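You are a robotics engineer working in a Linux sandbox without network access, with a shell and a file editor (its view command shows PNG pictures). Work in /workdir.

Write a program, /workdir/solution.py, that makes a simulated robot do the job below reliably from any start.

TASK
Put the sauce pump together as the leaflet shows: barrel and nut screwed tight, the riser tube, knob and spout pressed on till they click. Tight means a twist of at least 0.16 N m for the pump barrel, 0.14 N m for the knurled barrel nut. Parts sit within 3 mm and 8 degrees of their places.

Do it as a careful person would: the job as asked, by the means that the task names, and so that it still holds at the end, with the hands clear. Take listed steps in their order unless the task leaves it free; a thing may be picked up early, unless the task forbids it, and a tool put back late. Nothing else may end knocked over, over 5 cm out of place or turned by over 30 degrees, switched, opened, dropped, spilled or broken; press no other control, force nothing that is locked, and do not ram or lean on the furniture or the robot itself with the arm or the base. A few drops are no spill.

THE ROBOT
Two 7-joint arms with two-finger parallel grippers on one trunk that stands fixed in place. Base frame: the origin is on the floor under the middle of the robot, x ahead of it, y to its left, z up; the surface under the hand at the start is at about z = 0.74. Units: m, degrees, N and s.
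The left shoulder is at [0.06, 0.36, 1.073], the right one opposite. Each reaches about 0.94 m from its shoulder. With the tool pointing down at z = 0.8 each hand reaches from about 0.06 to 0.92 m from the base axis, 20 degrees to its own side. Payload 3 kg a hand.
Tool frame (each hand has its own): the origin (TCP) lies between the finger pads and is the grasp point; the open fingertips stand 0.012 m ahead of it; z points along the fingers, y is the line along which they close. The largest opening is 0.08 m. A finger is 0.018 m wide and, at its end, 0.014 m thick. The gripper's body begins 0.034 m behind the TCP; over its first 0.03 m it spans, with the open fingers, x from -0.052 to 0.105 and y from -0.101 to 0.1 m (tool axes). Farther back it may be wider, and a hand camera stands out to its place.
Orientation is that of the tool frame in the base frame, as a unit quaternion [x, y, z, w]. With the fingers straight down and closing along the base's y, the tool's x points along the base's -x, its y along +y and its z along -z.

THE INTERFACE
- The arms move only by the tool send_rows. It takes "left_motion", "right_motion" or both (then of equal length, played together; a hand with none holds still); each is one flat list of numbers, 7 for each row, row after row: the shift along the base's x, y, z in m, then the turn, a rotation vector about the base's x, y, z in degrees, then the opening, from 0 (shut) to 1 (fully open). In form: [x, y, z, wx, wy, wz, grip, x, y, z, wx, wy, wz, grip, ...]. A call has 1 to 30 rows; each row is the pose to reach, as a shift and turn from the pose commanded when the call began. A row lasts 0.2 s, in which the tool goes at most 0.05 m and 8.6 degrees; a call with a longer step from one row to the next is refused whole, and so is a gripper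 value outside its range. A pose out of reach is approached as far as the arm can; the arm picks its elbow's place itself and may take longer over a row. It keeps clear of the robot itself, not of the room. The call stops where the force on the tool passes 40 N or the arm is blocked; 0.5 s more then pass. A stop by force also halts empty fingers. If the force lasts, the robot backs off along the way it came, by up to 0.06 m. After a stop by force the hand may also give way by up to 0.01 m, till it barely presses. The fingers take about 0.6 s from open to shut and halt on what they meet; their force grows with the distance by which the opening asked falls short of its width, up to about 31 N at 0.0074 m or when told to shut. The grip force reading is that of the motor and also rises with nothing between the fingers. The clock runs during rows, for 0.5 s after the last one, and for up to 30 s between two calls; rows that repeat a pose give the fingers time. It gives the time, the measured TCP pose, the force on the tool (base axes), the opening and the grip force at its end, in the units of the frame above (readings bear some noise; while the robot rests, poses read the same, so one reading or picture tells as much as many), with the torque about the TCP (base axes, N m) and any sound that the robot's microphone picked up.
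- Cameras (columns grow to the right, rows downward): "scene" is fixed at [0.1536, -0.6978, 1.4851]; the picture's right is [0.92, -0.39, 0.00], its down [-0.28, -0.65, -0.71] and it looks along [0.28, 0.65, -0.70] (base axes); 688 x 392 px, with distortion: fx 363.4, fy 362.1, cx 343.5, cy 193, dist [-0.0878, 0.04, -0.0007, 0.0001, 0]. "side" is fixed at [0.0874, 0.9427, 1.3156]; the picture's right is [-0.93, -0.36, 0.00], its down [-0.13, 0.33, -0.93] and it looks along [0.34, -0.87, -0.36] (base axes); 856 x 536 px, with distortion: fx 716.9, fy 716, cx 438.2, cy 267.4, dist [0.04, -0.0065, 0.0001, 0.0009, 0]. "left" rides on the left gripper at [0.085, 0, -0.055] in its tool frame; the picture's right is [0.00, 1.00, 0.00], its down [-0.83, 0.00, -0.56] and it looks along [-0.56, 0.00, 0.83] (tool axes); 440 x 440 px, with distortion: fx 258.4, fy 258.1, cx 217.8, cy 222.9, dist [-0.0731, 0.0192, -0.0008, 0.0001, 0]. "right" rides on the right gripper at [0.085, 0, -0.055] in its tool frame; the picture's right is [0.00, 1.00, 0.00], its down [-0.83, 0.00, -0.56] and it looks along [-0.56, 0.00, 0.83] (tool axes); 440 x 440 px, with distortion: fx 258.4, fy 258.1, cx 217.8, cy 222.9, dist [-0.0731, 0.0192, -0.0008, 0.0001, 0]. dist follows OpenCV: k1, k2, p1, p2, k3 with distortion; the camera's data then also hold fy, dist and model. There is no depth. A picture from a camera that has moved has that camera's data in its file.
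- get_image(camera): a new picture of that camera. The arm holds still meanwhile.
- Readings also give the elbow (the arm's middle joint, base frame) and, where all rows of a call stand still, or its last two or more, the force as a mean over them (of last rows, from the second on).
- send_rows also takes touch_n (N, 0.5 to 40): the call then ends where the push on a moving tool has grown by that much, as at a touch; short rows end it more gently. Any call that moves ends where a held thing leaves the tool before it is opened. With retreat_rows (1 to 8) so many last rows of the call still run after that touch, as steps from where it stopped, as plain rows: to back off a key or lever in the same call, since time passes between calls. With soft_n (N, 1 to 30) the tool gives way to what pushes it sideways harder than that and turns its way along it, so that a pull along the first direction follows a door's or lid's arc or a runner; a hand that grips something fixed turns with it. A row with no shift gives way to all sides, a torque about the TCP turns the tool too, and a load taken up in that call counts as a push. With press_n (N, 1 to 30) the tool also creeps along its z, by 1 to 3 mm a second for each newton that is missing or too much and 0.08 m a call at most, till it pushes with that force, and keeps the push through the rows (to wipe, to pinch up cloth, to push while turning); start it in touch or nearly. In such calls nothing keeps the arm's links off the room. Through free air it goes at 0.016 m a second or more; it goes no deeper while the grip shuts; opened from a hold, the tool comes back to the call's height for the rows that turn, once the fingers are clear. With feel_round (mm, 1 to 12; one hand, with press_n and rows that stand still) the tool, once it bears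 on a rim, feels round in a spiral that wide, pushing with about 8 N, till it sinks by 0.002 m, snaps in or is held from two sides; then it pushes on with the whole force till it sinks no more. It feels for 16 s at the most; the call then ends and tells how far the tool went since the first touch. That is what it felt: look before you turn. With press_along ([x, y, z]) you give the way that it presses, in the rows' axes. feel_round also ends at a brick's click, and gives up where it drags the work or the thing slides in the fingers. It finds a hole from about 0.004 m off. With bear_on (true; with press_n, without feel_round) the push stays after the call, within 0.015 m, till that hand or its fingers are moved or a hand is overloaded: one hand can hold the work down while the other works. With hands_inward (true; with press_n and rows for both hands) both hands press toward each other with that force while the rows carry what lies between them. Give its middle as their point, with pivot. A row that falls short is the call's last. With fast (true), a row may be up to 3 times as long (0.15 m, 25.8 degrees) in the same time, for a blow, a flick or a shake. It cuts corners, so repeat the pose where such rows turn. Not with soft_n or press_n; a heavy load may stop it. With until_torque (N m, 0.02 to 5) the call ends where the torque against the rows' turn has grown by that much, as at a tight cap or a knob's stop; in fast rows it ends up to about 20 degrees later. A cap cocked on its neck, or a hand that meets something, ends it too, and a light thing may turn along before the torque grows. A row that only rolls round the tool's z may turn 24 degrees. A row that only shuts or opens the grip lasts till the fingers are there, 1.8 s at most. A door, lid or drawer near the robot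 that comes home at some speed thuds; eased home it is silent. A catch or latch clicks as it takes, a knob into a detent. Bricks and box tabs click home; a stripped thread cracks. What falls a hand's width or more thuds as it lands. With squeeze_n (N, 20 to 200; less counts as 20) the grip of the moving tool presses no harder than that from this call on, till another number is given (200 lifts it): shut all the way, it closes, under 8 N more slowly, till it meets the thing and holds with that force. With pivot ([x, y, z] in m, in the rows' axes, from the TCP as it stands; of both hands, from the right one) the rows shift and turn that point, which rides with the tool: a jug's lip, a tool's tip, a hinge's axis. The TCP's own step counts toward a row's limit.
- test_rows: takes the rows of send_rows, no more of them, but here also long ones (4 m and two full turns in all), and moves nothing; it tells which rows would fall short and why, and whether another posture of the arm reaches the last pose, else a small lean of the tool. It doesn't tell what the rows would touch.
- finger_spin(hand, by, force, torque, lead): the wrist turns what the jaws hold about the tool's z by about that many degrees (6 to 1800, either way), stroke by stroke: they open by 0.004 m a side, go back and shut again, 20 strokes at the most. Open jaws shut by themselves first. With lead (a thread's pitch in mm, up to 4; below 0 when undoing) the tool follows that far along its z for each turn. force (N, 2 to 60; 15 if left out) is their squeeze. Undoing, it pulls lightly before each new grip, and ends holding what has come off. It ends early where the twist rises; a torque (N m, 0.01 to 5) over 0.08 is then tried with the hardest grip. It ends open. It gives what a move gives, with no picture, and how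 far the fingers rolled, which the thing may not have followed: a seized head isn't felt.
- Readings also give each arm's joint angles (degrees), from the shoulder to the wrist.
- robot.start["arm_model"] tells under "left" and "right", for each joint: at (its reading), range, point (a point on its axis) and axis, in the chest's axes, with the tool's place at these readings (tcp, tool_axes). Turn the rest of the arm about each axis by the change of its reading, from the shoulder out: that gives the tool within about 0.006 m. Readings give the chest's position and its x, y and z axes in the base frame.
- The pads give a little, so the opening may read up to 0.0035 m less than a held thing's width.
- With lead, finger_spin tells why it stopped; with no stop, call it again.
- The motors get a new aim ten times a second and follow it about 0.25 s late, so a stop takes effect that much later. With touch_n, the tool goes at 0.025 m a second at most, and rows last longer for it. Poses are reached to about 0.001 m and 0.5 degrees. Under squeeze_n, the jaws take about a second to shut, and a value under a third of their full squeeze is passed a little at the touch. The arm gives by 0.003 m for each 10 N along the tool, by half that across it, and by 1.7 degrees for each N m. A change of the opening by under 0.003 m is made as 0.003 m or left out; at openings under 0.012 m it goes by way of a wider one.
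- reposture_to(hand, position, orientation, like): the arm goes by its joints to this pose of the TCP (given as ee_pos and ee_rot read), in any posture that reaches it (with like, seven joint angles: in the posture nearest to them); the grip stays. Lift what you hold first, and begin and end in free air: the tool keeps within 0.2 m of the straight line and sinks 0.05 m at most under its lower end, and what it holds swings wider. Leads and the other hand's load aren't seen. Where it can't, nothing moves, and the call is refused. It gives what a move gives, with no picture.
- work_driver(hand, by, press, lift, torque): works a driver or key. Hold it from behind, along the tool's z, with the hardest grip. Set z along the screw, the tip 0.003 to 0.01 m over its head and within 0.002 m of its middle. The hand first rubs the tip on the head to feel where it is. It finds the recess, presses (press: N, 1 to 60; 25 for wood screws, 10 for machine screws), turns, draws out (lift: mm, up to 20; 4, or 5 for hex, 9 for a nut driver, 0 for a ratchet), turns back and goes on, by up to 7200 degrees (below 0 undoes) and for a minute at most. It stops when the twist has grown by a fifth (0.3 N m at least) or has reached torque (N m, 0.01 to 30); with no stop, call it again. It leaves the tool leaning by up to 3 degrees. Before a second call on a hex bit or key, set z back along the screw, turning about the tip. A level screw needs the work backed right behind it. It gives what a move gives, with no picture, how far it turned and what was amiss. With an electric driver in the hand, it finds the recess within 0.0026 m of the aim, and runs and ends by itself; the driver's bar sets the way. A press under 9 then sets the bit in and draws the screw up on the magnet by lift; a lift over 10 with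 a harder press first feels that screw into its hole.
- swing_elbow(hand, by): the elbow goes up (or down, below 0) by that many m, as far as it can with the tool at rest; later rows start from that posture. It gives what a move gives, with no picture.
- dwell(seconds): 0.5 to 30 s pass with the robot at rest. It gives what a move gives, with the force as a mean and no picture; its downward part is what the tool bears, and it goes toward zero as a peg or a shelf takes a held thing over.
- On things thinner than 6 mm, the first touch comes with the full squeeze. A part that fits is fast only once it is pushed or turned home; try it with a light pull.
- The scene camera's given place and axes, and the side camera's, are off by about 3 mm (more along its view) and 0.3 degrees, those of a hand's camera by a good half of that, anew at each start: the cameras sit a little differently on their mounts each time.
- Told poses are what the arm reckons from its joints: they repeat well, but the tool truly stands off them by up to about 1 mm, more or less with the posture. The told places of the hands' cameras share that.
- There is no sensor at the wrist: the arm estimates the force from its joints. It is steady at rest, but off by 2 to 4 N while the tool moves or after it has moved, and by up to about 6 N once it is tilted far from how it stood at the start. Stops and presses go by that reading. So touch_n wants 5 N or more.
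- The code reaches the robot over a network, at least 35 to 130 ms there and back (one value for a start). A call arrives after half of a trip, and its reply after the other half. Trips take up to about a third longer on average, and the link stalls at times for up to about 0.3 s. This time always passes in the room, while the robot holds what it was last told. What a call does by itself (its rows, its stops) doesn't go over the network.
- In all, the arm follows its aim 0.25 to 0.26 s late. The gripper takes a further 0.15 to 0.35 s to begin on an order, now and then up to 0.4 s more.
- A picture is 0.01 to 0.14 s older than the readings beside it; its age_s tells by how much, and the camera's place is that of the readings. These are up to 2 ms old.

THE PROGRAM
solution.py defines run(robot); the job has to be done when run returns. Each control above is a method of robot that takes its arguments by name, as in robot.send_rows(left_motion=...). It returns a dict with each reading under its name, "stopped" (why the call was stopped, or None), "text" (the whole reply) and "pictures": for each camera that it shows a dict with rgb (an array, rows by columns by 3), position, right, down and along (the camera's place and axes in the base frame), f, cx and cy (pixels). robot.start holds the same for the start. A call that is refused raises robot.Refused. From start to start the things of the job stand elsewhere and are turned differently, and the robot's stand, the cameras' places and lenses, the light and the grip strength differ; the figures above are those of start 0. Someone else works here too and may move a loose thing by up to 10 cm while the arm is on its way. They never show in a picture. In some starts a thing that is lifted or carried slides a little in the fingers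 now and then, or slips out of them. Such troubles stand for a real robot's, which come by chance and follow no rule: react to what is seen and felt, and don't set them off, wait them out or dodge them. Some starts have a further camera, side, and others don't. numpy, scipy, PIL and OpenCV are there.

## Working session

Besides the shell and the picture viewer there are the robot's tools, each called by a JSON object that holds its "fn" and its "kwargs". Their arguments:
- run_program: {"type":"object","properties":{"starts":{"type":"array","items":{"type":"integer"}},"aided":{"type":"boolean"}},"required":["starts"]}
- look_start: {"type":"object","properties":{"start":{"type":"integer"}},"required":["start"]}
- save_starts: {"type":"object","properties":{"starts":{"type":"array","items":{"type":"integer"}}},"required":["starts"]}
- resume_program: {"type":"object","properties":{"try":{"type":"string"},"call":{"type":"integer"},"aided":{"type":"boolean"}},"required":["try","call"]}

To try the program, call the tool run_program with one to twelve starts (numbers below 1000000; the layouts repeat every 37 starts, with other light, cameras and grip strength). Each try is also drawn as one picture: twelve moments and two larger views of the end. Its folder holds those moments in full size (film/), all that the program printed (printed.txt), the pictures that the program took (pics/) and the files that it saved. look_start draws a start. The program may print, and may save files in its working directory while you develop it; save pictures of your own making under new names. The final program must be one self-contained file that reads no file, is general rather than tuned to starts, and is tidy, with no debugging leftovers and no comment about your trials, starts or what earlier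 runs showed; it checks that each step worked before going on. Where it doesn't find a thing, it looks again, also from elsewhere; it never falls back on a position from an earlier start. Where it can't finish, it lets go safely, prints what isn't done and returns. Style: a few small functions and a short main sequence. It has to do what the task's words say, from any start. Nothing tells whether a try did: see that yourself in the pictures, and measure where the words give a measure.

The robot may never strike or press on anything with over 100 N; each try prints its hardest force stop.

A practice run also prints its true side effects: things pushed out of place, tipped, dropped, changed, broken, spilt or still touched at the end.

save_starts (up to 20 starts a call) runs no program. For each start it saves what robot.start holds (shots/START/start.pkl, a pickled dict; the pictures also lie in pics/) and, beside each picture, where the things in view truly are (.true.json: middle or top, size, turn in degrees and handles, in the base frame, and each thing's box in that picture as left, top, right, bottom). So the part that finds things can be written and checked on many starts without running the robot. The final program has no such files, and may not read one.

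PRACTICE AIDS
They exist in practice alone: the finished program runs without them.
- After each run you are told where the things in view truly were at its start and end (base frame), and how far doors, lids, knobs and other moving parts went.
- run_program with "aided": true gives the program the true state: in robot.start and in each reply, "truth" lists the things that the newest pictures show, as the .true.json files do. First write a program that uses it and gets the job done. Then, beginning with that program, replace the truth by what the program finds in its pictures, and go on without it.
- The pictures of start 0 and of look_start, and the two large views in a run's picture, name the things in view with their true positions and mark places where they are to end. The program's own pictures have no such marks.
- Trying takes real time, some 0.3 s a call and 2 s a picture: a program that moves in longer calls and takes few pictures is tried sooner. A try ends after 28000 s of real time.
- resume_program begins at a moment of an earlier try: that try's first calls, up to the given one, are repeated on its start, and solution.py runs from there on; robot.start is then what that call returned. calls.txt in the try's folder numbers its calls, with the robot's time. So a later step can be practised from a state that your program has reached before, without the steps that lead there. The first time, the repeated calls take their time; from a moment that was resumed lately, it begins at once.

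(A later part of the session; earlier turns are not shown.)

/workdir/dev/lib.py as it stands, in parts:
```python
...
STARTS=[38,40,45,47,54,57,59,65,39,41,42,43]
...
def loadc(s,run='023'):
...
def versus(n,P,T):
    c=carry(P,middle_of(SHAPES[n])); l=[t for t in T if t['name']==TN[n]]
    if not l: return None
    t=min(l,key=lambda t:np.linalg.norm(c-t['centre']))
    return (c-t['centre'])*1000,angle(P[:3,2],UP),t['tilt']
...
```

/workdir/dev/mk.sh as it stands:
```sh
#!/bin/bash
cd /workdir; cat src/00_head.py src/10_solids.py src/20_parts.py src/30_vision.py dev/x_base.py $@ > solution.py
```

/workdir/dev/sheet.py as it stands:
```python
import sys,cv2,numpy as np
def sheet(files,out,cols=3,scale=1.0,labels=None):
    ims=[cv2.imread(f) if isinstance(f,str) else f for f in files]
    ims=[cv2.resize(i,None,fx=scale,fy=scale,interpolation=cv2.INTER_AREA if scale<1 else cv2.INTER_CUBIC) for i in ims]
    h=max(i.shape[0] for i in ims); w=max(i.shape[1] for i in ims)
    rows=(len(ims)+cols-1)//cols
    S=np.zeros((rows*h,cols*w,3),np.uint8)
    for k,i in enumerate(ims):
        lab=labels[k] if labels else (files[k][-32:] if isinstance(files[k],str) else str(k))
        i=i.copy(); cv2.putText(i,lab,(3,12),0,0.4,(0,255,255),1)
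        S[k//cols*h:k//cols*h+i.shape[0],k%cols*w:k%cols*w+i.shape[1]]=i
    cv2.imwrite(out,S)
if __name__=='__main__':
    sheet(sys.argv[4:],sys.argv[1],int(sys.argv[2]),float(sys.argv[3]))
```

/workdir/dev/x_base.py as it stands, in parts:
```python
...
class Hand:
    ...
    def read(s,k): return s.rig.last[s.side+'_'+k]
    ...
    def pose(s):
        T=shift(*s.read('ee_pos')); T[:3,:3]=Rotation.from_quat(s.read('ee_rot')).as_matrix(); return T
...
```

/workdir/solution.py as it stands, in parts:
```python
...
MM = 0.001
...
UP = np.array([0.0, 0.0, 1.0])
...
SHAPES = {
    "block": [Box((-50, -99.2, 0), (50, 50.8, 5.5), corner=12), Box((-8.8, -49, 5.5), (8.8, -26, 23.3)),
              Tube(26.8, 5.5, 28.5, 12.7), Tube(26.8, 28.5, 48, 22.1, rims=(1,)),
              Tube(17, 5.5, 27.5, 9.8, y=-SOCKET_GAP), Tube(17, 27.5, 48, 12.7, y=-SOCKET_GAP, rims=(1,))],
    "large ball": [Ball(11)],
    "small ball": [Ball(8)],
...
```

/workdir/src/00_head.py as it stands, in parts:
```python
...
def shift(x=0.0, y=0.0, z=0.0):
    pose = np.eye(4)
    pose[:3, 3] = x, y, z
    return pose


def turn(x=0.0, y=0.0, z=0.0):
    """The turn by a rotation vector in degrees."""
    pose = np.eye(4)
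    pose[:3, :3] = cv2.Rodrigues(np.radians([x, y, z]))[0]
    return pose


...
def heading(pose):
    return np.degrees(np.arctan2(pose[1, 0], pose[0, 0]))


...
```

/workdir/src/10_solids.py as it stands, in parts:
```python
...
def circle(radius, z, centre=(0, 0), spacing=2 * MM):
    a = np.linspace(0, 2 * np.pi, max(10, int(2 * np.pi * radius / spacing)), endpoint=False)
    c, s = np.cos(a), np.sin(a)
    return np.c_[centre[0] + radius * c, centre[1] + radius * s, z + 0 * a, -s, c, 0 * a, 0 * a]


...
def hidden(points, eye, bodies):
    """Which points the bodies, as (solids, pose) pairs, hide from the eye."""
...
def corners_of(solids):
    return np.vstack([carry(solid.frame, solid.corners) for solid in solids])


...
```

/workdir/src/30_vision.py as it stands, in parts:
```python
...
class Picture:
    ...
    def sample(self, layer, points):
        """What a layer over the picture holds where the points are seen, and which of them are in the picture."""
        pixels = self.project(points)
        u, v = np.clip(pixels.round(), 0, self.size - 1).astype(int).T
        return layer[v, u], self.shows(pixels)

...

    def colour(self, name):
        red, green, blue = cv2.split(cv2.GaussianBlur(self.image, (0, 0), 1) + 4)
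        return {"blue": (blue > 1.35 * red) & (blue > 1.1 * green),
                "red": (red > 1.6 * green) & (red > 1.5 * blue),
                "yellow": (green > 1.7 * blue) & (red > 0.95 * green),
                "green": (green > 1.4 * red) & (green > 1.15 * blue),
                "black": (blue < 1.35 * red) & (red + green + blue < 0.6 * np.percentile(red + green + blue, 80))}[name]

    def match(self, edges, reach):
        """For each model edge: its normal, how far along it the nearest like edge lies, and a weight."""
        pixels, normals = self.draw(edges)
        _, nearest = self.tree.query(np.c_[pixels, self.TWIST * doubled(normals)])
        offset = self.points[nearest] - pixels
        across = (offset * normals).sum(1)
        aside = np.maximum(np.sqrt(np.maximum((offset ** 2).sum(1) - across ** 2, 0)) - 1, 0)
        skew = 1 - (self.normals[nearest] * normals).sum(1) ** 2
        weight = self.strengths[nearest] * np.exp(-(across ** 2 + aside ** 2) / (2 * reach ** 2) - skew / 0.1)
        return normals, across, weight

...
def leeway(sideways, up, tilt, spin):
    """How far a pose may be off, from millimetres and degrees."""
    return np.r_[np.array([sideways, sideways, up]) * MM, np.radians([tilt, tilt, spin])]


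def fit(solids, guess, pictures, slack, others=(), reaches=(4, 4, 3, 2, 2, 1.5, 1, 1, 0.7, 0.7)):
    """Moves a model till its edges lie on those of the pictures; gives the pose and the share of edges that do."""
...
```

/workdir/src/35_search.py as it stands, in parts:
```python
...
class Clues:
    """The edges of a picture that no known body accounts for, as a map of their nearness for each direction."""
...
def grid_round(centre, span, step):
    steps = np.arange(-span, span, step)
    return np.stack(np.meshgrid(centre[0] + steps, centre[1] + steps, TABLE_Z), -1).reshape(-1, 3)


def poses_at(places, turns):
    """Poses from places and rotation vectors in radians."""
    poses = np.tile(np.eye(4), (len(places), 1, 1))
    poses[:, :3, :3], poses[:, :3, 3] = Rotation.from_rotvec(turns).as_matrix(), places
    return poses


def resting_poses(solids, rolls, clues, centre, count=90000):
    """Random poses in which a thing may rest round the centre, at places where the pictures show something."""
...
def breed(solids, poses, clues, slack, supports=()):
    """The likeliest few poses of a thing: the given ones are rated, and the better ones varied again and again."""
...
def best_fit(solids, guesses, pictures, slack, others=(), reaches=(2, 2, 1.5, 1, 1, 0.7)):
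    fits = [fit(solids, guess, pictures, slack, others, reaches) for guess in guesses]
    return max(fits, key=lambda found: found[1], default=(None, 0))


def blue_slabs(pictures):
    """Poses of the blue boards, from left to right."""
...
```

View /tmp/a.png

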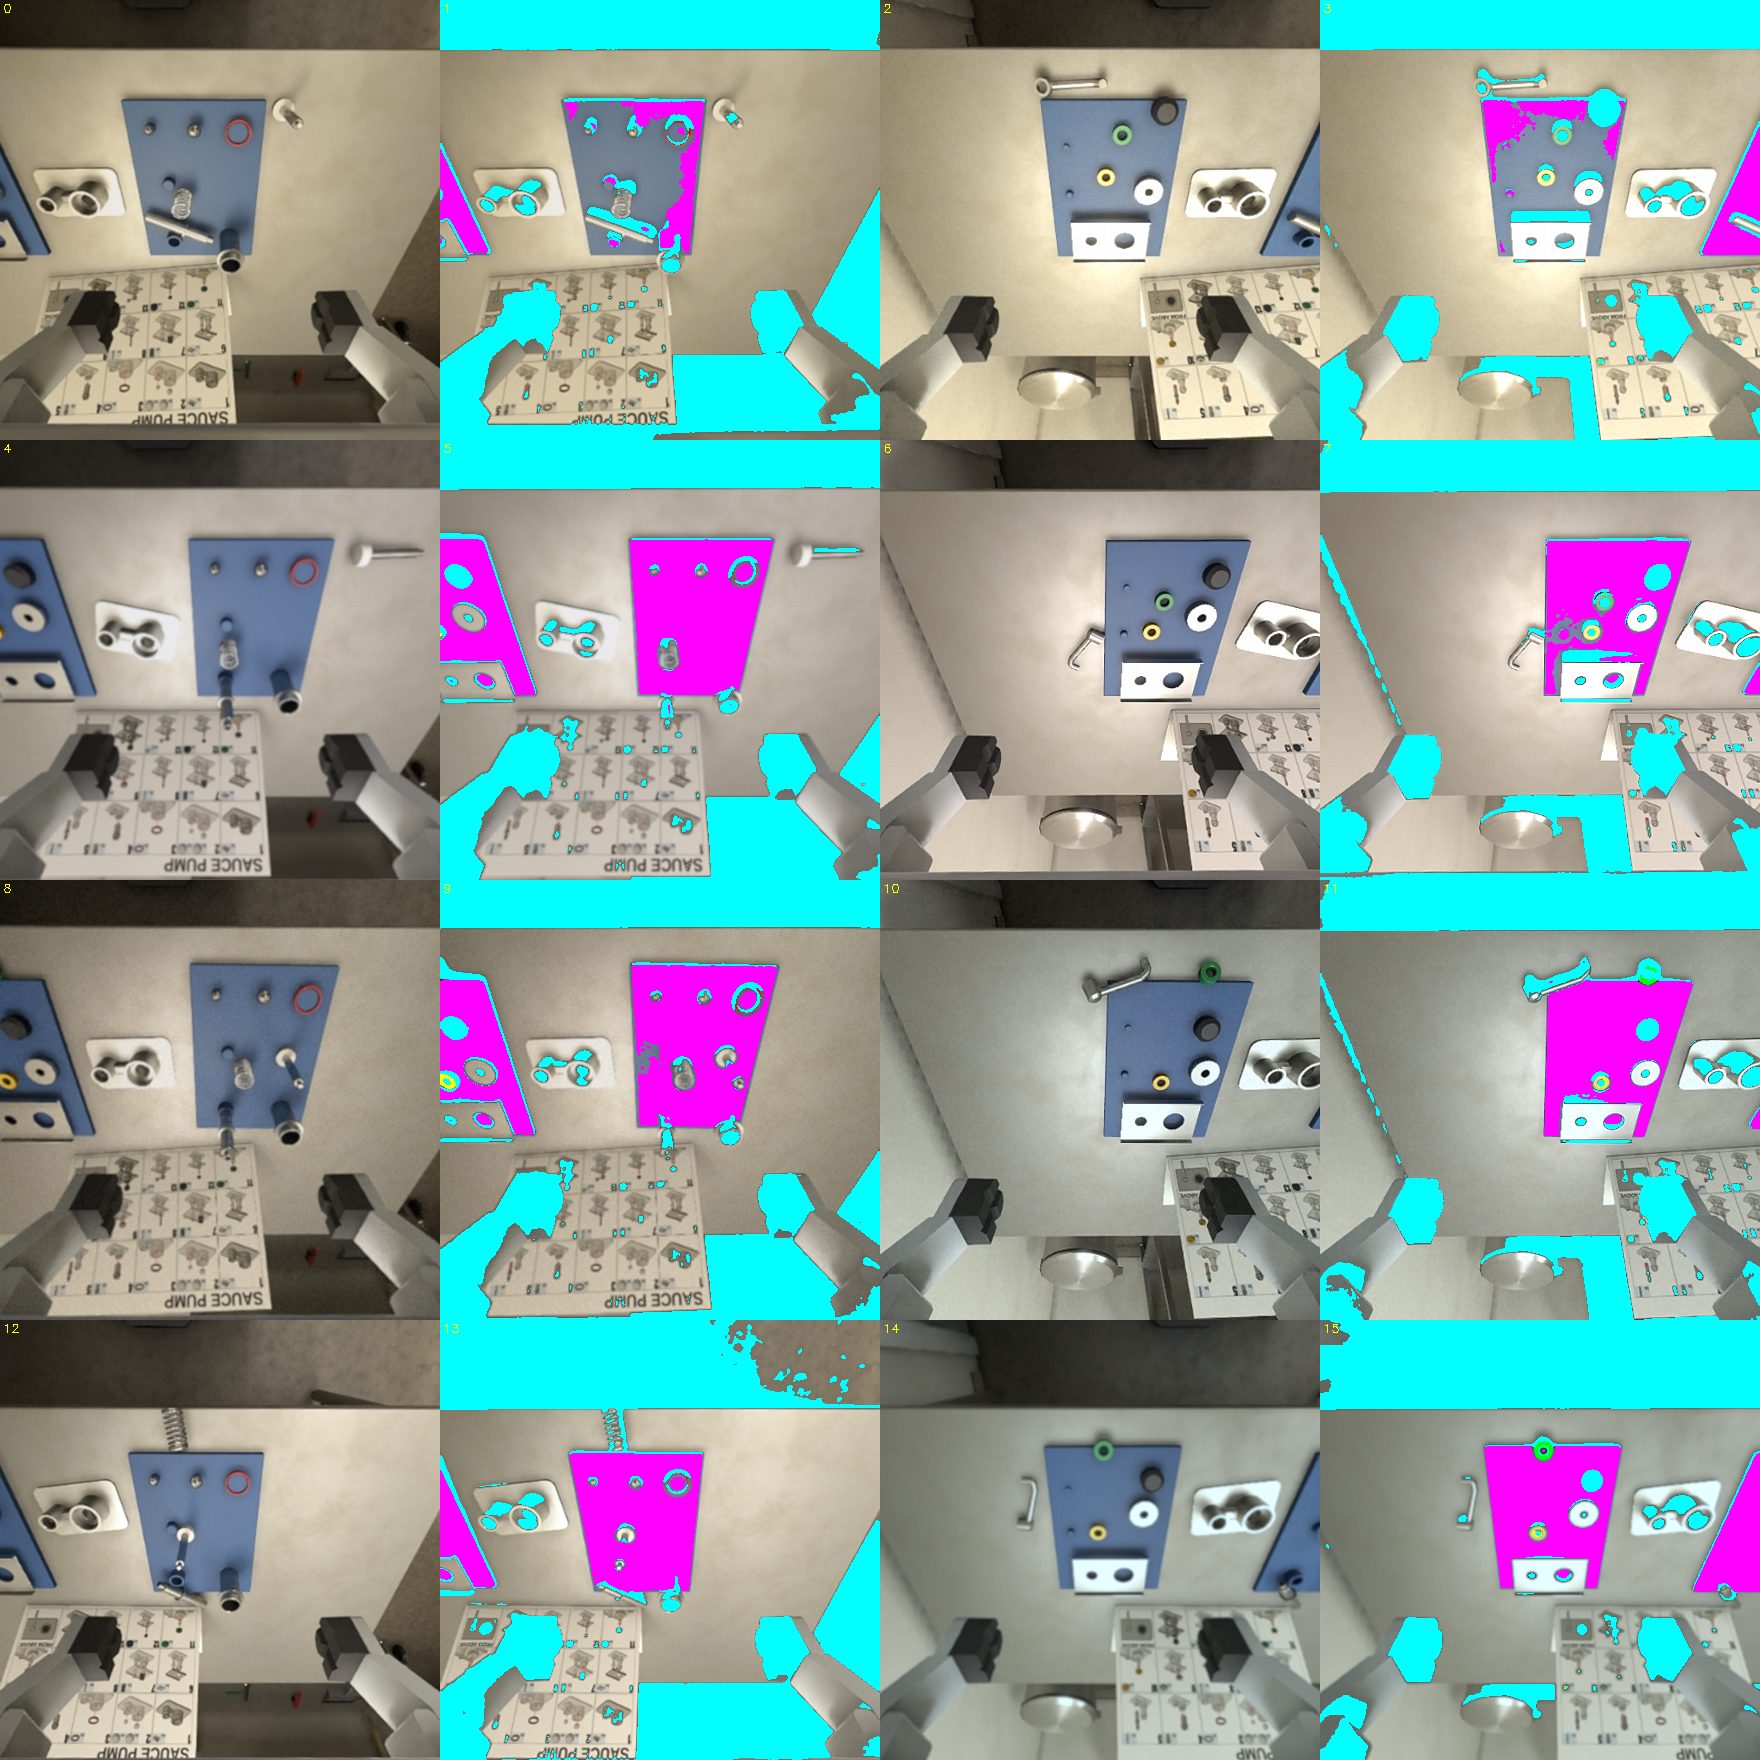

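```bash
cd /workdir && cat > /tmp/b10.py <<'E'
exec(open('/workdir/dev/lib.py').read())
acc=collections.defaultdict(list)
for s in STARTS:
    ps,T=loadc(s)
    for k,p in ps.items():
        if k[0] not in 'LR': continue
        im=cv2.GaussianBlur(p.image,(0,0),1)+4; lum=im.sum(2); lo,hi=np.percentile(lum,(70,92))
        white=np.median(im[(lum>=lo)&(lum<=hi)],0); im=im/white
        for n,t in T.items():
            c=np.array(t['centre']); top=t['foot_top_z'][1]
            if t['tilt']>5: continue
            if 'board' in n: pts=c*(1,1,0)+[0,0,0.753]+RANDOM.uniform(-0.09,0.09,(60,3))*(1,1,0); key='board'
            elif 'seal' in n: pts=c+circle(0.0187,0.002)[:,:3]; key='seal'
            elif 'collar' in n: pts=c+circle(0.011,0.006)[:,:3]; key='collar'
            elif 'knob' in n: pts=c+circle(0.008,0.012)[:,:3]; key='knob'
            else: continue
            if np.linalg.norm(c[:2]-p.pose[:2,3])>0.28: continue
            v,ok=p.sample(im,pts)
            if ok.all() and not hidden(pts,p.pose[:3,3],p.blockers).any():
                r,g,b=np.median(v,0)
                if key=='collar': key='yellow' if r>g*0.9 else 'green'
                acc[key].append((r/g,b/g,b/r,(r+g+b)/3))
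        acc['white'].append((white[0]/white[1],white[2]/white[1],white[2]/white[0],white.mean()))
for k,v in acc.items(): print(k,len(v),'r/g b/g b/r lum'); print(np.percentile(v,(0,5,50,95,100),axis=0).T.round(2))
E
python3 /tmp/b10.py
```

```text
seal 60 r/g b/g b/r lum
[[1.28 1.37 1.66 1.91 1.92]
 [0.99 1.02 1.15 1.25 1.26]
 [0.52 0.53 0.69 0.9  0.98]
 [0.43 0.47 0.58 0.65 0.67]]
board 110 r/g b/g b/r lum
[[0.7  0.72 0.77 0.83 0.85]
 [1.32 1.33 1.4  1.48 1.53]
 [1.56 1.62 1.84 2.06 2.15]
 [0.54 0.56 0.66 0.73 0.77]]
white 120 r/g b/g b/r lum
[[  0.92   0.96   1.05   1.07   1.08]
 [  0.84   0.85   0.92   0.96   1.  ]
 [  0.78   0.81   0.87   0.98   1.08]
 [139.74 156.69 184.1  214.66 225.81]]
green 48 r/g b/g b/r lum
[[0.46 0.46 0.54 0.7  0.76]
 [0.63 0.65 0.71 0.89 0.94]
 [1.15 1.21 1.31 1.43 1.47]
 [0.43 0.46 0.6  0.8  0.86]]
knob 48 r/g b/g b/r lum
[[0.96 0.96 0.98 1.   1.  ]
 [1.04 1.05 1.07 1.09 1.11]
 [1.04 1.05 1.09 1.12 1.14]
 [0.25 0.28 0.44 0.59 0.59]]
yellow 45 r/g b/g b/r lum
[[0.96 0.97 1.11 1.2  1.23]
 [0.24 0.32 0.49 0.73 0.8 ]
 [0.2  0.27 0.45 0.69 0.84]
 [0.78 0.82 0.96 1.07 1.07]]
```

```bash
cd /workdir && python3 - <<'E'
s=open('src/30_vision.py').read()
a=s.index('    def colour(self, name):'); b=s.index('    def match(')
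s=s[:a]+'''    def colour(self, name):
        """The pixels of that colour, with the bright, pale parts of the picture taken as white."""
        image = cv2.GaussianBlur(self.image, (0, 0), 1) + 4
        pale = image[image[..., 2] < 1.15 * image[..., 0]]
        r, g, b = cv2.split(image / np.median(pale[pale.sum(1) >= np.percentile(pale.sum(1), 65)], 0))
        return {"blue": (b > 1.18 * g) & (b > 1.3 * r), "red": (r > 1.2 * g) & (b > 0.85 * g), "yellow": (b < 0.78 * g) & (r > 0.9 * g) & (g > 0.45),
                "green": (r < 0.85 * g) & (b < g), "black": (b < 1.3 * r) & (r < 1.15 * g) & (r + g + b < 1.6)}[name]

'''+s[b:]
open('src/30_vision.py','w').write(s)
E
cat > /tmp/s1.py <<'E'
exec(open('/workdir/dev/lib.py').read())
def slack_of(n):
    k=np.degrees(3*MM/(np.linalg.norm(np.ptp(corners_of(SHAPES[n]),axis=0))/2))
    return leeway(3,0.3 if n in('block','leaflet') else 3,0.01 if n in ('block','leaflet','large ball','small ball') else k,k)
for s in map(int,sys.argv[1:]):
    ps,T=loadc(s); K={}; B={}
    for b,P,h in zip(('barrel board','lid board'),blue_slabs([ps['Lw'],ps['Rw']]),'LR'):
        P1,a=fit(SHAPES[b][:1],P,[ps[h+k] for k in 'w0123'],leeway(10,0.3,0.01,3),reaches=(8,6,4,3,2,1.5,1,1,0.7)); t=T[b]
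        B[b]=(SHAPES[b],P1); print(s,b,((P[:2,3]-t['centre'][:2])*1000).round(1),((P1[:2,3]-t['centre'][:2])*1000).round(1),round(heading(P1)-t['yaw']-90,1),round(a,2))
    t0=time.time(); pics=[ps[k] for k in ('Lw','Rw','L0','R0','L1','R1')]; clues=[Clues(p,[],list(B.values())) for p in pics]
    mid=(B['barrel board'][1][:3,3]+B['lid board'][1][:3,3])/2
    g=RANDOM.choice(grid_round(mid+[0.25,0,0],0.25,0.004),100000); P0=poses_at(g,np.outer(RANDOM.uniform(-0.5,0.5,len(g)),UP))
    P,a=best_fit(SHAPES['leaflet'],breed(SHAPES['leaflet'],P0,clues,slack_of('leaflet')),pics,slack_of('leaflet'))
    t=T['sauce pump leaflet']; Q=shift(*t['centre'][:2],0.74)@turn(z=t['yaw']+90)@shift(x=-0.0995)
    print(s,'leaflet',((P-Q)[:3,3]*1000).round(1),round(heading(P)-heading(Q),1),round(a,2),round(time.time()-t0,1)); B['leaflet']=(SHAPES['leaflet'],P)
    sup=list(B.values())+[(SHAPES['table'],shift(z=0.74))]
    for h,b,names in (('L','barrel board',('block','seal','barrel','plunger','spring','riser','large ball','small ball')),('R','lid board',('yellow collar','green collar','lid','nut','knob','spout'))):
        pics=[ps[h+k] for k in 'w0123']
        for n in names:
            t0=time.time(); known=list(K.values())
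            clues=[Clues(p,known,list(B.values()),COLOURS.get(n)) for p in pics]; t1=time.time()
            c=breed(SHAPES[n],resting_poses(SHAPES[n],ROLLS[n],clues,B[b][1][:3,3]),clues,slack_of(n),sup); t2=time.time()
            r=sorted((fit(SHAPES[n],P,pics,slack_of(n)*(1,1,0.3,0.5,0.5,1),known,reaches=(2,2,1.5,1,1,0.7)) for P in c),key=lambda r:-r[1])
            if not r: print(s,n,'NONE'); continue
            e,ti,tt=versus(n,r[0][0],T.values())
            if np.linalg.norm(e)<10: K[n]=(SHAPES[n],r[0][0])
            print(s,f'{n:14s}',e.round(1),round(ti),tt,[(round(float(a),2),int(np.linalg.norm(versus(n,P,T.values())[0]))) for P,a in r],f'{time.time()-t0:.1f}','BAD' if np.linalg.norm(e)>4 or abs(ti-tt)>12 and n not in('spring','seal','nut','yellow collar','green collar') else '')
E
export OMP_NUM_THREADS=1 OPENBLAS_NUM_THREADS=1; python3 /tmp/s1.py 38 40 45 47 54 57 > /tmp/o1 & python3 /tmp/s1.py 59 65 39 41 42 43 > /tmp/o2; wait; cat /tmp/o1 /tmp/o2 | grep -E "BAD|NONE|leaflet|riser|spout|spring|small ball" | sort -k2,2 -s
```

```text
38 barrel         [  12.7 -204.6  -10.8] 46 0 [(0.44, 205), (0.43, 215), (0.43, 209), (0.42, 207), (0.25, 18), (0.24, 19)] 2.7 BAD
40 barrel         [15.7 13.7  8.6] 35 0 [(0.24, 22), (0.24, 22), (0.23, 86), (0.17, 87), (0.17, 88), (0.12, 115)] 2.3 BAD
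45 barrel         [15.5 13.2  6. ] 37 0 [(0.24, 21), (0.24, 24), (0.23, 23), (0.21, 201), (0.21, 25), (0.21, 29)] 2.7 BAD
47 barrel         [   5.7 -143.4    3.7] 44 0 [(0.3, 143), (0.3, 152), (0.29, 116), (0.27, 121), (0.25, 178), (0.25, 142)] 2.1 BAD
54 barrel         [   2.7 -189.8   -7.5] 46 0 [(0.33, 189), (0.3, 185), (0.28, 193), (0.27, 190), (0.26, 191), (0.22, 25)] 2.4 BAD
57 barrel         [21.  -1.8  6.6] 42 0 [(0.25, 22), (0.24, 17), (0.24, 23), (0.23, 22), (0.23, 24), (0.22, 25)] 2.5 BAD
59 barrel         [  17.3 -188.7   -7.4] 46 0 [(0.33, 189), (0.29, 147), (0.29, 190), (0.28, 149), (0.23, 83), (0.23, 25)] 2.8 BAD
65 barrel         [  15.3 -200.9   -6.2] 45 0 [(0.39, 201), (0.35, 201), (0.34, 186), (0.34, 200), (0.34, 189), (0.31, 201)] 2.3 BAD
39 barrel         [  28.7 -203.4   -6.4] 44 0 [(0.31, 205), (0.3, 220), (0.29, 205), (0.29, 204), (0.29, 218), (0.26, 220)] 2.5 BAD
41 barrel         [22.3  0.3  9.5] 41 0 [(0.25, 24), (0.24, 21), (0.24, 21), (0.22, 17), (0.21, 111), (0.19, 113)] 2.4 BAD
42 barrel         [ -11.1 -125.5    0.7] 47 0 [(0.24, 125), (0.23, 23), (0.22, 23), (0.22, 24), (0.22, 25), (0.2, 128)] 2.6 BAD
43 barrel         [ 104.6 -154.    17.6] 32 0 [(0.42, 187), (0.23, 21), (0.22, 17), (0.22, 23), (0.21, 33), (0.2, 19)] 2.5 BAD
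38 block          [-0.4 12.7 13.6] 0 0 [(0.22, 18), (0.21, 20), (0.15, 49), (0.14, 45), (0.13, 48), (0.13, 51)] 2.4 BAD
59 block          [-7.5 35.2 12.4] 0 0 [(0.18, 38), (0.15, 27), (0.13, 48), (0.13, 53), (0.12, 207), (0.12, 205)] 2.5 BAD
38 green collar   [-0.5 -0.2 10.2] 9 0 [(0.4, 10), (0.37, 11), (0.37, 11), (0.36, 11), (0.3, 9), (0.3, 10)] 2.0 BAD
40 green collar   [-1.2  0.5  9.1] 7 0 [(0.37, 9), (0.35, 9), (0.26, 8), (0.25, 10), (0.25, 8), (0.23, 10)] 1.7 BAD
47 green collar   [-1.4 -0.2  9. ] 175 0 [(0.34, 9), (0.32, 10), (0.32, 9), (0.32, 9), (0.19, 9), (0.18, 10)] 1.8 BAD
54 green collar   [ 1.1 -0.7  9.6] 170 0 [(0.42, 9), (0.42, 9), (0.37, 10), (0.36, 10), (0.31, 8), (0.28, 8)] 1.8 BAD
57 green collar   [ 0.  -1.2 11.5] 9 0 [(0.42, 11), (0.42, 11), (0.32, 9), (0.31, 10), (0.29, 10), (0.22, 9)] 1.8 BAD
59 green collar   [0.  0.9 9.6] 9 0 [(0.38, 9), (0.37, 9), (0.36, 10), (0.35, 10), (0.27, 8), (0.26, 8)] 1.8 BAD
65 green collar   [-0.4 -2.   9.3] 169 0 [(0.33, 9), (0.33, 9), (0.33, 10), (0.32, 9), (0.31, 10), (0.3, 10)] 1.9 BAD
41 green collar   [ 0.4 -0.4 11.4] 176 0 [(0.39, 11), (0.38, 11), (0.32, 9), (0.32, 9), (0.26, 10), (0.19, 9)] 1.8 BAD
42 green collar   [ 1.1 -0.3 11.2] 170 0 [(0.38, 11), (0.38, 11), (0.38, 11), (0.35, 11), (0.29, 10), (0.29, 10)] 2.2 BAD
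43 green collar   [ 0.4 -0.6 10.2] 8 0 [(0.33, 10), (0.33, 10), (0.33, 10), (0.31, 10), (0.29, 8), (0.26, 9)] 1.9 BAD
38 knob           [-0.6 -0.9  9.9] 176 0 [(0.33, 10), (0.32, 9), (0.31, 10), (0.29, 15), (0.28, 15), (0.27, 15)] 1.8 BAD
40 knob           [-1.  -0.6  9.2] 177 0 [(0.3, 9), (0.29, 272), (0.27, 272), (0.26, 8), (0.25, 15), (0.23, 14)] 1.9 BAD
45 knob           [-158.9 -197.9    8.9] 33 34 [(0.49, 253), (0.48, 258), (0.29, 9), (0.27, 9), (0.27, 7), (0.27, 10)] 1.9 BAD
47 knob           [-0.4  1.6  7.9] 179 0 [(0.35, 8), (0.34, 7), (0.34, 8), (0.34, 8), (0.3, 13), (0.3, 13)] 2.2 BAD
54 knob           [0.3 1.2 9. ] 176 0 [(0.38, 9), (0.31, 15), (0.24, 8), (0.22, 8), (0.18, 13), (0.18, 11)] 2.1 BAD
57 knob           [ 0.9 -0.2 12.2] 178 0 [(0.34, 12), (0.33, 12), (0.31, 12), (0.31, 11), (0.25, 17), (0.25, 17)] 2.3 BAD
59 knob           [ -22.5 -118.8    5.2] 80 0 [(0.34, 121), (0.29, 9), (0.28, 132), (0.28, 8), (0.23, 14), (0.21, 15)] 2.0 BAD
65 knob           [-0.4  0.6  8.7] 179 0 [(0.31, 8), (0.31, 8), (0.31, 8), (0.31, 8), (0.27, 14), (0.27, 14)] 1.9 BAD
39 knob           [0.  1.  9.2] 179 0 [(0.23, 9), (0.22, 9), (0.21, 14), (0.2, 14), (0.17, 14), (0.16, 10)] 1.7 BAD
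41 knob           [ 0.8  0.3 10.5] 177 0 [(0.29, 10), (0.29, 11), (0.24, 16), (0.24, 15), (0.22, 14), (0.13, 11)] 2.2 BAD
42 knob           [ 1.3  1.  12. ] 178 0 [(0.32, 12), (0.32, 12), (0.25, 17), (0.24, 16), (0.19, 143), (0.17, 12)] 2.2 BAD
43 knob           [ 0.1  0.7 10. ] 177 0 [(0.28, 10), (0.23, 15), (0.2, 69), (0.2, 13), (0.19, 12), (0.13, 16)] 2.3 BAD
47 large ball     [-2.6  0.3 -4.2] 0 0 [(0.49, 4), (0.48, 3), (0.31, 352), (0.3, 353), (0.19, 219), (0.17, 105)] 1.8 BAD
59 large ball     [-2.5  0.6 -3.5] 0 0 [(0.47, 4), (0.34, 311), (0.33, 311), (0.31, 310), (0.29, 144), (0.21, 218)] 1.7 BAD
65 large ball     [ 2.9 -1.3 -4.8] 0 0 [(0.31, 5), (0.28, 194), (0.27, 195), (0.25, 339), (0.21, 317), (0.18, 145)] 1.7 BAD
39 large ball     [-2.8  0.1 -4.1] 0 0 [(0.44, 4), (0.37, 5), (0.29, 193), (0.29, 193), (0.26, 240), (0.21, 112)] 1.8 BAD
41 large ball     [-2.4 -1.5 -3.6] 0 0 [(0.47, 4), (0.38, 358), (0.37, 332), (0.29, 143), (0.28, 142), (0.22, 218)] 1.8 BAD
38 leaflet [ 0.5 -3.7  0.4] 0.6 0.59 2.2
40 leaflet [ 0.6 -2.4 -1. ] -0.1 0.54 1.4
45 leaflet [ 1.7 -1.1  0.6] -0.2 0.56 1.7
47 leaflet [-3.8 -0.5  0.4] 1.0 0.49 1.4
54 leaflet [ 2.  -2.5  0.5] 0.3 0.58 1.6
57 leaflet [ 1.4 -3.2  0.6] 0.4 0.65 1.6
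59 leaflet [ 0.3 -4.5 -0.2] 0.6 0.6 2.2
65 leaflet [-2.6 -2.3  0.7] 0.1 0.53 1.3
39 leaflet [-1.4 -0.6  0.1] 0.6 0.5 1.7
41 leaflet [-0.6  0.2  0.8] 1.0 0.58 1.3
42 leaflet [-2.1 -3.9  0.4] 0.3 0.59 1.6
43 leaflet [ 2.3 -2.1 -0.4] 0.5 0.55 1.4
38 lid            [  0.5  -0.1 -10. ] 177 0 [(0.62, 10), (0.54, 3), (0.53, 0), (0.48, 3), (0.37, 5), (0.34, 17)] 2.8 BAD
40 lid            [  0.5  -0.4 -12.4] 176 0 [(0.61, 12), (0.58, 3), (0.49, 3), (0.41, 10), (0.41, 12), (0.4, 11)] 2.5 BAD
47 lid            [  0.9   0.2 -12.4] 177 0 [(0.58, 12), (0.53, 3), (0.53, 3), (0.47, 8), (0.4, 3), (0.39, 8)] 2.7 BAD
59 lid            [  0.6  -0.2 -11. ] 177 0 [(0.61, 11), (0.58, 2), (0.45, 2), (0.44, 4), (0.39, 4), (0.34, 18)] 2.5 BAD
39 lid            [ 0.4 -0.3 -9.1] 175 0 [(0.56, 9), (0.53, 2), (0.48, 3), (0.37, 8), (0.35, 16), (0.28, 7)] 2.1 BAD
43 lid            [ 0.7  1.3 -9.8] 175 0 [(0.57, 9), (0.52, 2), (0.43, 10), (0.4, 6), (0.38, 14), (0.36, 10)] 2.6 BAD
38 nut            [157.8 -33.1  19.2] 47 0 [(0.33, 162), (0.33, 74), (0.33, 160), (0.29, 61), (0.26, 77), (0.24, 101)] 2.0 BAD
40 nut            [182.7 -75.5  19.8] 46 0 [(0.29, 198), (0.29, 200), (0.29, 203), (0.28, 198), (0.28, 198), (0.28, 200)] 1.9 BAD
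45 nut            [-0.9  0.4 18.9] 8 0 [(0.31, 18), (0.28, 226), (0.28, 19), (0.28, 228), (0.27, 225), (0.21, 19)] 1.9 BAD
47 nut            [207.1  -8.9  20.4] 43 0 [(0.43, 208), (0.42, 208), (0.42, 208), (0.42, 208), (0.41, 208), (0.37, 208)] 2.2 BAD
54 nut            [186.3  68.1   8.9] 45 0 [(0.41, 198), (0.4, 185), (0.31, 17), (0.29, 192), (0.29, 191), (0.28, 17)] 1.9 BAD
57 nut            [241.6  58.2   9.1] 46 0 [(0.35, 248), (0.34, 246), (0.32, 17), (0.32, 17), (0.27, 20), (0.26, 19)] 2.1 BAD
59 nut            [ 48.2 -35.6  16.5] 61 0 [(0.35, 62), (0.35, 62), (0.34, 63), (0.33, 80), (0.26, 107), (0.25, 66)] 1.9 BAD
65 nut            [224.  112.5  11.4] 45 0 [(0.49, 250), (0.48, 250), (0.48, 247), (0.38, 245), (0.3, 248), (0.2, 19)] 1.8 BAD
39 nut            [163.5 -26.4  24.4] 49 0 [(0.32, 167), (0.31, 170), (0.3, 169), (0.29, 168), (0.28, 168), (0.24, 167)] 1.7 BAD
41 nut            [ 0.5 -0.5 17.7] 1 0 [(0.33, 17), (0.3, 18), (0.27, 240), (0.27, 238), (0.25, 239), (0.24, 236)] 2.1 BAD
42 nut            [211.2  13.5  19. ] 39 0 [(0.5, 212), (0.47, 210), (0.3, 18), (0.3, 18), (0.3, 18), (0.29, 18)] 2.1 BAD
43 nut            [171.6  22.   16.6] 42 0 [(0.33, 173), (0.31, 190), (0.28, 171), (0.27, 192), (0.22, 18), (0.22, 18)] 2.2 BAD
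38 plunger        [ 312.2 -444.4    3.4] 45 0 [(0.5, 543), (0.48, 12), (0.44, 539), (0.4, 1), (0.36, 13), (0.33, 14)] 2.3 BAD
40 plunger        [-0.1 -0.2 12. ] 1 0 [(0.46, 11), (0.27, 292), (0.26, 291), (0.25, 278), (0.25, 291), (0.24, 278)] 2.6 BAD
45 plunger        [ 0.5 -0.9 13.4] 1 0 [(0.42, 13), (0.37, 13), (0.34, 2), (0.3, 401), (0.27, 410), (0.27, 411)] 2.7 BAD
47 plunger        [-0.5 -0.2 10.3] 0 0 [(0.36, 10), (0.27, 0), (0.27, 12), (0.26, 236), (0.25, 238), (0.22, 186)] 2.2 BAD
54 plunger        [ 0.1  0.3 13.2] 1 0 [(0.45, 13), (0.34, 2), (0.32, 13), (0.28, 429), (0.27, 429), (0.25, 14)] 2.4 BAD
57 plunger        [-0.  -0.5 12.9] 0 0 [(0.46, 12), (0.34, 2), (0.3, 245), (0.29, 229), (0.28, 13), (0.28, 15)] 2.5 BAD
59 plunger        [ 0.3  0.9 12.7] 0 0 [(0.41, 12), (0.36, 1), (0.26, 13), (0.24, 261), (0.23, 261), (0.22, 266)] 2.4 BAD
65 plunger        [ 342.3 -348.6   41.5] 45 96 [(0.39, 490), (0.39, 4), (0.38, 490), (0.3, 10), (0.25, 432), (0.24, 14)] 2.4 BAD
39 plunger        [ 233.1 -135.3   -8.8] 44 0 [(0.32, 269), (0.32, 11), (0.32, 262), (0.29, 270), (0.26, 1), (0.22, 13)] 2.7 BAD
41 plunger        [-0.   0.7 12.3] 0 0 [(0.45, 12), (0.36, 1), (0.31, 169), (0.28, 168), (0.26, 15), (0.26, 182)] 2.3 BAD
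42 plunger        [ 1.2  0.4 13. ] 0 0 [(0.43, 13), (0.43, 13), (0.41, 2), (0.35, 416), (0.34, 416), (0.27, 320)] 2.6 BAD
43 plunger        [-0.6  0.  12.1] 1 0 [(0.42, 12), (0.41, 12), (0.36, 1), (0.34, 468), (0.33, 13), (0.33, 468)] 2.5 BAD
38 riser          [ 24.6 -94.3 -20.7] 46 0 [(0.39, 99), (0.38, 105), (0.36, 71), (0.33, 60), (0.33, 61), (0.32, 73)] 2.5 BAD
40 riser          [-0.7 -0.  -0.8] 87 86 [(0.36, 1), (0.3, 3), (0.28, 3), (0.22, 7), (0.22, 149), (0.22, 8)] 2.5 
45 riser          [-45.6 -90.2  44.8] 44 86 [(0.23, 110), (0.22, 108), (0.21, 109), (0.2, 108), (0.2, 130), (0.19, 109)] 2.8 BAD
47 riser          [-17.7 -90.7  32.2] 44 76 [(0.21, 97), (0.2, 65), (0.19, 62), (0.19, 64), (0.18, 66), (0.18, 61)] 2.5 BAD
54 riser          [ 25.6 -79.3 -22.5] 47 0 [(0.3, 86), (0.3, 88), (0.29, 100), (0.29, 105), (0.29, 117), (0.29, 116)] 2.8 BAD
57 riser          [-58.4 -86.2  43.1] 44 86 [(0.32, 112), (0.31, 109), (0.3, 108), (0.3, 112), (0.28, 109), (0.27, 112)] 2.7 BAD
59 riser          [  68.7 -119.5   33.1] 44 86 [(0.32, 141), (0.31, 144), (0.31, 146), (0.3, 146), (0.28, 142), (0.24, 103)] 2.5 BAD
65 riser          [ 33.  -71.9 -22.2] 45 0 [(0.34, 82), (0.33, 82), (0.31, 82), (0.27, 121), (0.27, 125), (0.26, 128)] 2.4 BAD
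39 riser          [  52.2 -110.1  -25.6] 46 0 [(0.29, 124), (0.28, 101), (0.27, 124), (0.27, 101), (0.26, 103), (0.25, 100)] 2.7 BAD
41 riser          [-0.6  0.1 -2.3] 76 76 [(0.4, 2), (0.38, 2), (0.38, 2), (0.37, 2), (0.34, 127), (0.33, 127)] 2.2 
42 riser          [ 0.  -1.4 -0.8] 87 86 [(0.36, 1), (0.35, 4), (0.24, 56), (0.21, 99), (0.21, 99), (0.21, 98)] 2.9 
43 riser          [ 0.7  0.5 18.9] 180 0 [(0.47, 18), (0.26, 88), (0.22, 86), (0.17, 108), (0.15, 127), (0.15, 140)] 2.7 BAD
45 seal           [-2.1 -4.  17.9] 46 0 [(0.26, 18), (0.23, 19), (0.22, 20), (0.22, 18), (0.21, 21), (0.19, 18)] 2.3 BAD
47 seal           [-6.4 -2.7 13.7] 50 0 [(0.24, 15), (0.24, 15), (0.22, 16), (0.2, 16), (0.2, 16), (0.19, 17)] 1.9 BAD
54 seal           [ 2.9 -1.7  5. ] 176 0 [(0.48, 6), (0.26, 18), (0.26, 18), (0.23, 18), (0.23, 18), (0.2, 20)] 2.1 BAD
65 seal           [ 0.9 -2.5  4.6] 6 0 [(0.46, 5), (0.46, 5), (0.44, 6), (0.41, 6), (0.25, 13), (0.23, 13)] 1.8 BAD
39 seal           [-2.1 -4.5 14.4] 47 0 [(0.24, 15), (0.24, 16), (0.24, 15), (0.21, 16), (0.21, 16), (0.2, 16)] 2.1 BAD
38 small ball     [-1.1 -1.3 -1.7] 0 0 [(0.55, 2), (0.44, 352), (0.34, 315), (0.27, 311), (0.21, 193), (0.2, 159)] 1.9 
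40 small ball     [-0.4 -0.9 -1.5] 0 0 [(0.54, 1), (0.4, 350), (0.38, 327), (0.3, 329), (0.22, 239), (0.21, 239)] 1.8 
45 small ball     [ 333.9 -134.1   -1.1] 0 0 [(0.4, 359), (0.4, 359), (0.37, 334), (0.37, 334), (0.33, 332), (0.28, 194)] 1.8 BAD
47 small ball     [106.4  43.6  -5.6] 0 0 [(0.4, 115), (0.31, 333), (0.28, 332), (0.28, 327), (0.28, 325), (0.18, 63)] 1.9 BAD
54 small ball     [ 321.4 -266.6   -1.7] 0 0 [(0.42, 417), (0.41, 416), (0.33, 367), (0.29, 328), (0.26, 79), (0.25, 337)] 1.7 BAD
57 small ball     [ 333.9 -155.3   -1.5] 0 0 [(0.43, 368), (0.41, 340), (0.41, 341), (0.29, 318), (0.29, 331), (0.23, 336)] 2.0 BAD
59 small ball     [330.  -91.5  -2.2] 0 0 [(0.42, 342), (0.42, 342), (0.33, 319), (0.32, 320), (0.31, 320), (0.29, 319)] 1.8 BAD
65 small ball     [ 324.2 -118.2   -1.4] 0 0 [(0.37, 345), (0.29, 323), (0.28, 334), (0.24, 322), (0.23, 324), (0.22, 331)] 1.8 BAD
39 small ball     [ 3.547e+02 -2.138e+02  2.000e-01] 0 0 [(0.32, 414), (0.29, 156), (0.26, 326), (0.25, 330), (0.23, 328), (0.2, 166)] 1.9 BAD
41 small ball     [139.8  60.6  -3.2] 0 0 [(0.47, 152), (0.37, 336), (0.37, 334), (0.33, 327), (0.25, 325), (0.25, 325)] 1.8 BAD
42 small ball     [-2.  -0.9 -2.5] 0 0 [(0.46, 3), (0.37, 331), (0.34, 332), (0.34, 331), (0.32, 328), (0.28, 331)] 1.8 
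43 small ball     [320.1  19.   -3.3] 0 0 [(0.3, 320), (0.27, 320), (0.26, 326), (0.19, 189), (0.18, 190), (0.13, 292)] 2.0 BAD
38 spout          [-0.1 -1.1 -2.2] 90 73 [(0.36, 2), (0.28, 312), (0.27, 310), (0.26, 285), (0.26, 157), (0.25, 158)] 2.0 BAD
40 spout          [230.1 155.1   7.9] 136 174 [(0.32, 277), (0.32, 282), (0.3, 279), (0.3, 282), (0.29, 279), (0.26, 269)] 2.4 BAD
45 spout          [233.6 289.3  15.8] 140 90 [(0.45, 372), (0.41, 361), (0.38, 2), (0.38, 1), (0.31, 332), (0.27, 12)] 2.0 BAD
47 spout          [262.4 262.1  17.8] 140 91 [(0.41, 371), (0.33, 4), (0.32, 324), (0.29, 322), (0.27, 325), (0.21, 265)] 2.6 BAD
54 spout          [ 0.5 -1.1  2.3] 175 174 [(0.41, 2), (0.31, 249), (0.3, 216), (0.29, 215), (0.29, 246), (0.28, 216)] 2.3 
57 spout          [1.2 0.2 0.4] 92 91 [(0.46, 1), (0.44, 381), (0.42, 3), (0.35, 377), (0.31, 6), (0.28, 6)] 2.4 
59 spout          [388.5 245.1  10.9] 139 174 [(0.53, 459), (0.51, 456), (0.5, 455), (0.39, 452), (0.38, 453), (0.27, 229)] 1.8 BAD
65 spout          [155.9 278.   18.9] 136 92 [(0.39, 319), (0.39, 318), (0.39, 305), (0.35, 315), (0.31, 4), (0.31, 3)] 2.2 BAD
39 spout          [363.9 217.2  10. ] 137 57 [(0.4, 423), (0.38, 3), (0.37, 3), (0.3, 382), (0.3, 389), (0.3, 383)] 1.9 BAD
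41 spout          [314.5 203.3   5.4] 140 90 [(0.41, 374), (0.36, 378), (0.34, 346), (0.34, 349), (0.3, 370), (0.29, 347)] 2.5 BAD
42 spout          [216.5 254.4  20.3] 142 90 [(0.46, 334), (0.42, 2), (0.37, 351), (0.34, 5), (0.33, 314), (0.33, 339)] 2.4 BAD
43 spout          [317.9 246.    6.1] 144 90 [(0.34, 401), (0.33, 405), (0.33, 404), (0.28, 375), (0.26, 368), (0.25, 414)] 2.4 BAD
38 spring         [ 1.3 -1.  -0.6] 92 90 [(0.37, 1), (0.36, 1), (0.36, 0), (0.35, 1), (0.34, 11), (0.23, 328)] 2.0 
40 spring         [ 0.4 -0.6  0.3] 179 0 [(0.4, 0), (0.4, 0), (0.34, 2), (0.33, 3), (0.32, 5), (0.3, 4)] 2.2 
45 spring         [ 0.4 -0.4  0.8] 178 0 [(0.38, 1), (0.37, 1), (0.35, 3), (0.35, 2), (0.32, 6), (0.31, 5)] 2.4 
47 spring         [-3.1  0.4 -0.4] 90 90 [(0.3, 3), (0.3, 2), (0.21, 377), (0.19, 326), (0.19, 324), (0.18, 325)] 1.9 
54 spring         [ 1.2 -0.1  1.5] 179 0 [(0.37, 1), (0.36, 1), (0.35, 2), (0.33, 3), (0.29, 9), (0.29, 9)] 2.1 
57 spring         [ 0.2 -1.7 -0.1] 89 90 [(0.37, 1), (0.36, 1), (0.35, 2), (0.34, 3), (0.23, 374), (0.23, 402)] 2.3 
59 spring         [-0.1 -0.6  0.2] 178 0 [(0.37, 0), (0.36, 0), (0.27, 228), (0.26, 227), (0.2, 169), (0.19, 166)] 2.0 
65 spring         [-0.3 -1.2 -0. ] 179 0 [(0.33, 1), (0.32, 1), (0.27, 13), (0.25, 13), (0.24, 8), (0.15, 155)] 2.3 
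39 spring         [ 1.6 -0.9 -1.5] 3 0 [(0.31, 2), (0.31, 1), (0.26, 6), (0.24, 8), (0.17, 68), (0.16, 130)] 2.3 
41 spring         [-0.8 -0.   1.1] 178 0 [(0.44, 1), (0.43, 0), (0.36, 4), (0.35, 3), (0.25, 245), (0.25, 247)] 1.9 
42 spring         [-0.3  0.9  1.3] 178 0 [(0.41, 1), (0.41, 1), (0.4, 2), (0.4, 2), (0.37, 3), (0.36, 5)] 2.3 
43 spring         [0.7 0.5 0.5] 180 0 [(0.37, 0), (0.37, 0), (0.37, 0), (0.37, 0), (0.37, 0), (0.36, 0)] 2.1 
40 yellow collar  [-0.8  0.8  9.3] 10 0 [(0.36, 9), (0.35, 9), (0.31, 10), (0.29, 11), (0.27, 9), (0.26, 9)] 1.9 BAD
45 yellow collar  [-0.8 -0.2 10.5] 17 0 [(0.45, 10), (0.45, 11), (0.39, 8), (0.31, 11), (0.27, 10), (0.26, 12)] 1.6 BAD
47 yellow collar  [-0.8 -1.3  7.9] 15 0 [(0.36, 8), (0.36, 7), (0.35, 8), (0.34, 8), (0.29, 8), (0.29, 8)] 1.8 BAD
54 yellow collar  [ 0.4 -0.5  9.7] 12 0 [(0.42, 9), (0.41, 9), (0.41, 9), (0.39, 8), (0.29, 9), (0.29, 8)] 1.7 BAD
57 yellow collar  [ 0.1 -1.  12.1] 173 0 [(0.4, 12), (0.39, 11), (0.36, 11), (0.36, 11), (0.34, 9), (0.33, 9)] 2.0 BAD
59 yellow collar  [-0.2 -0.2  9.4] 175 0 [(0.36, 9), (0.36, 9), (0.33, 10), (0.32, 10), (0.3, 9), (0.29, 8)] 1.8 BAD
65 yellow collar  [-3.4 -3.6  9.1] 52 0 [(0.3, 10), (0.29, 10), (0.29, 10), (0.29, 10), (0.29, 9), (0.25, 9)] 1.8 BAD
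39 yellow collar  [-1.9 -3.5  9.9] 35 0 [(0.34, 10), (0.33, 10), (0.33, 10), (0.3, 10), (0.28, 11), (0.28, 11)] 1.8 BAD
41 yellow collar  [-0.4 -0.4  5.1] 158 41 [(0.33, 5), (0.29, 6), (0.29, 6), (0.26, 12), (0.23, 13), (0.23, 12)] 1.9 BAD
42 yellow collar  [ 0.3 -0.1 11.9] 3 0 [(0.36, 11), (0.36, 11), (0.35, 11), (0.35, 10), (0.35, 11), (0.33, 11)] 2.2 BAD
43 yellow collar  [1.3 0.8 9.9] 8 0 [(0.35, 10), (0.34, 10), (0.29, 11), (0.28, 11), (0.26, 10), (0.25, 10)] 2.0 BAD
```

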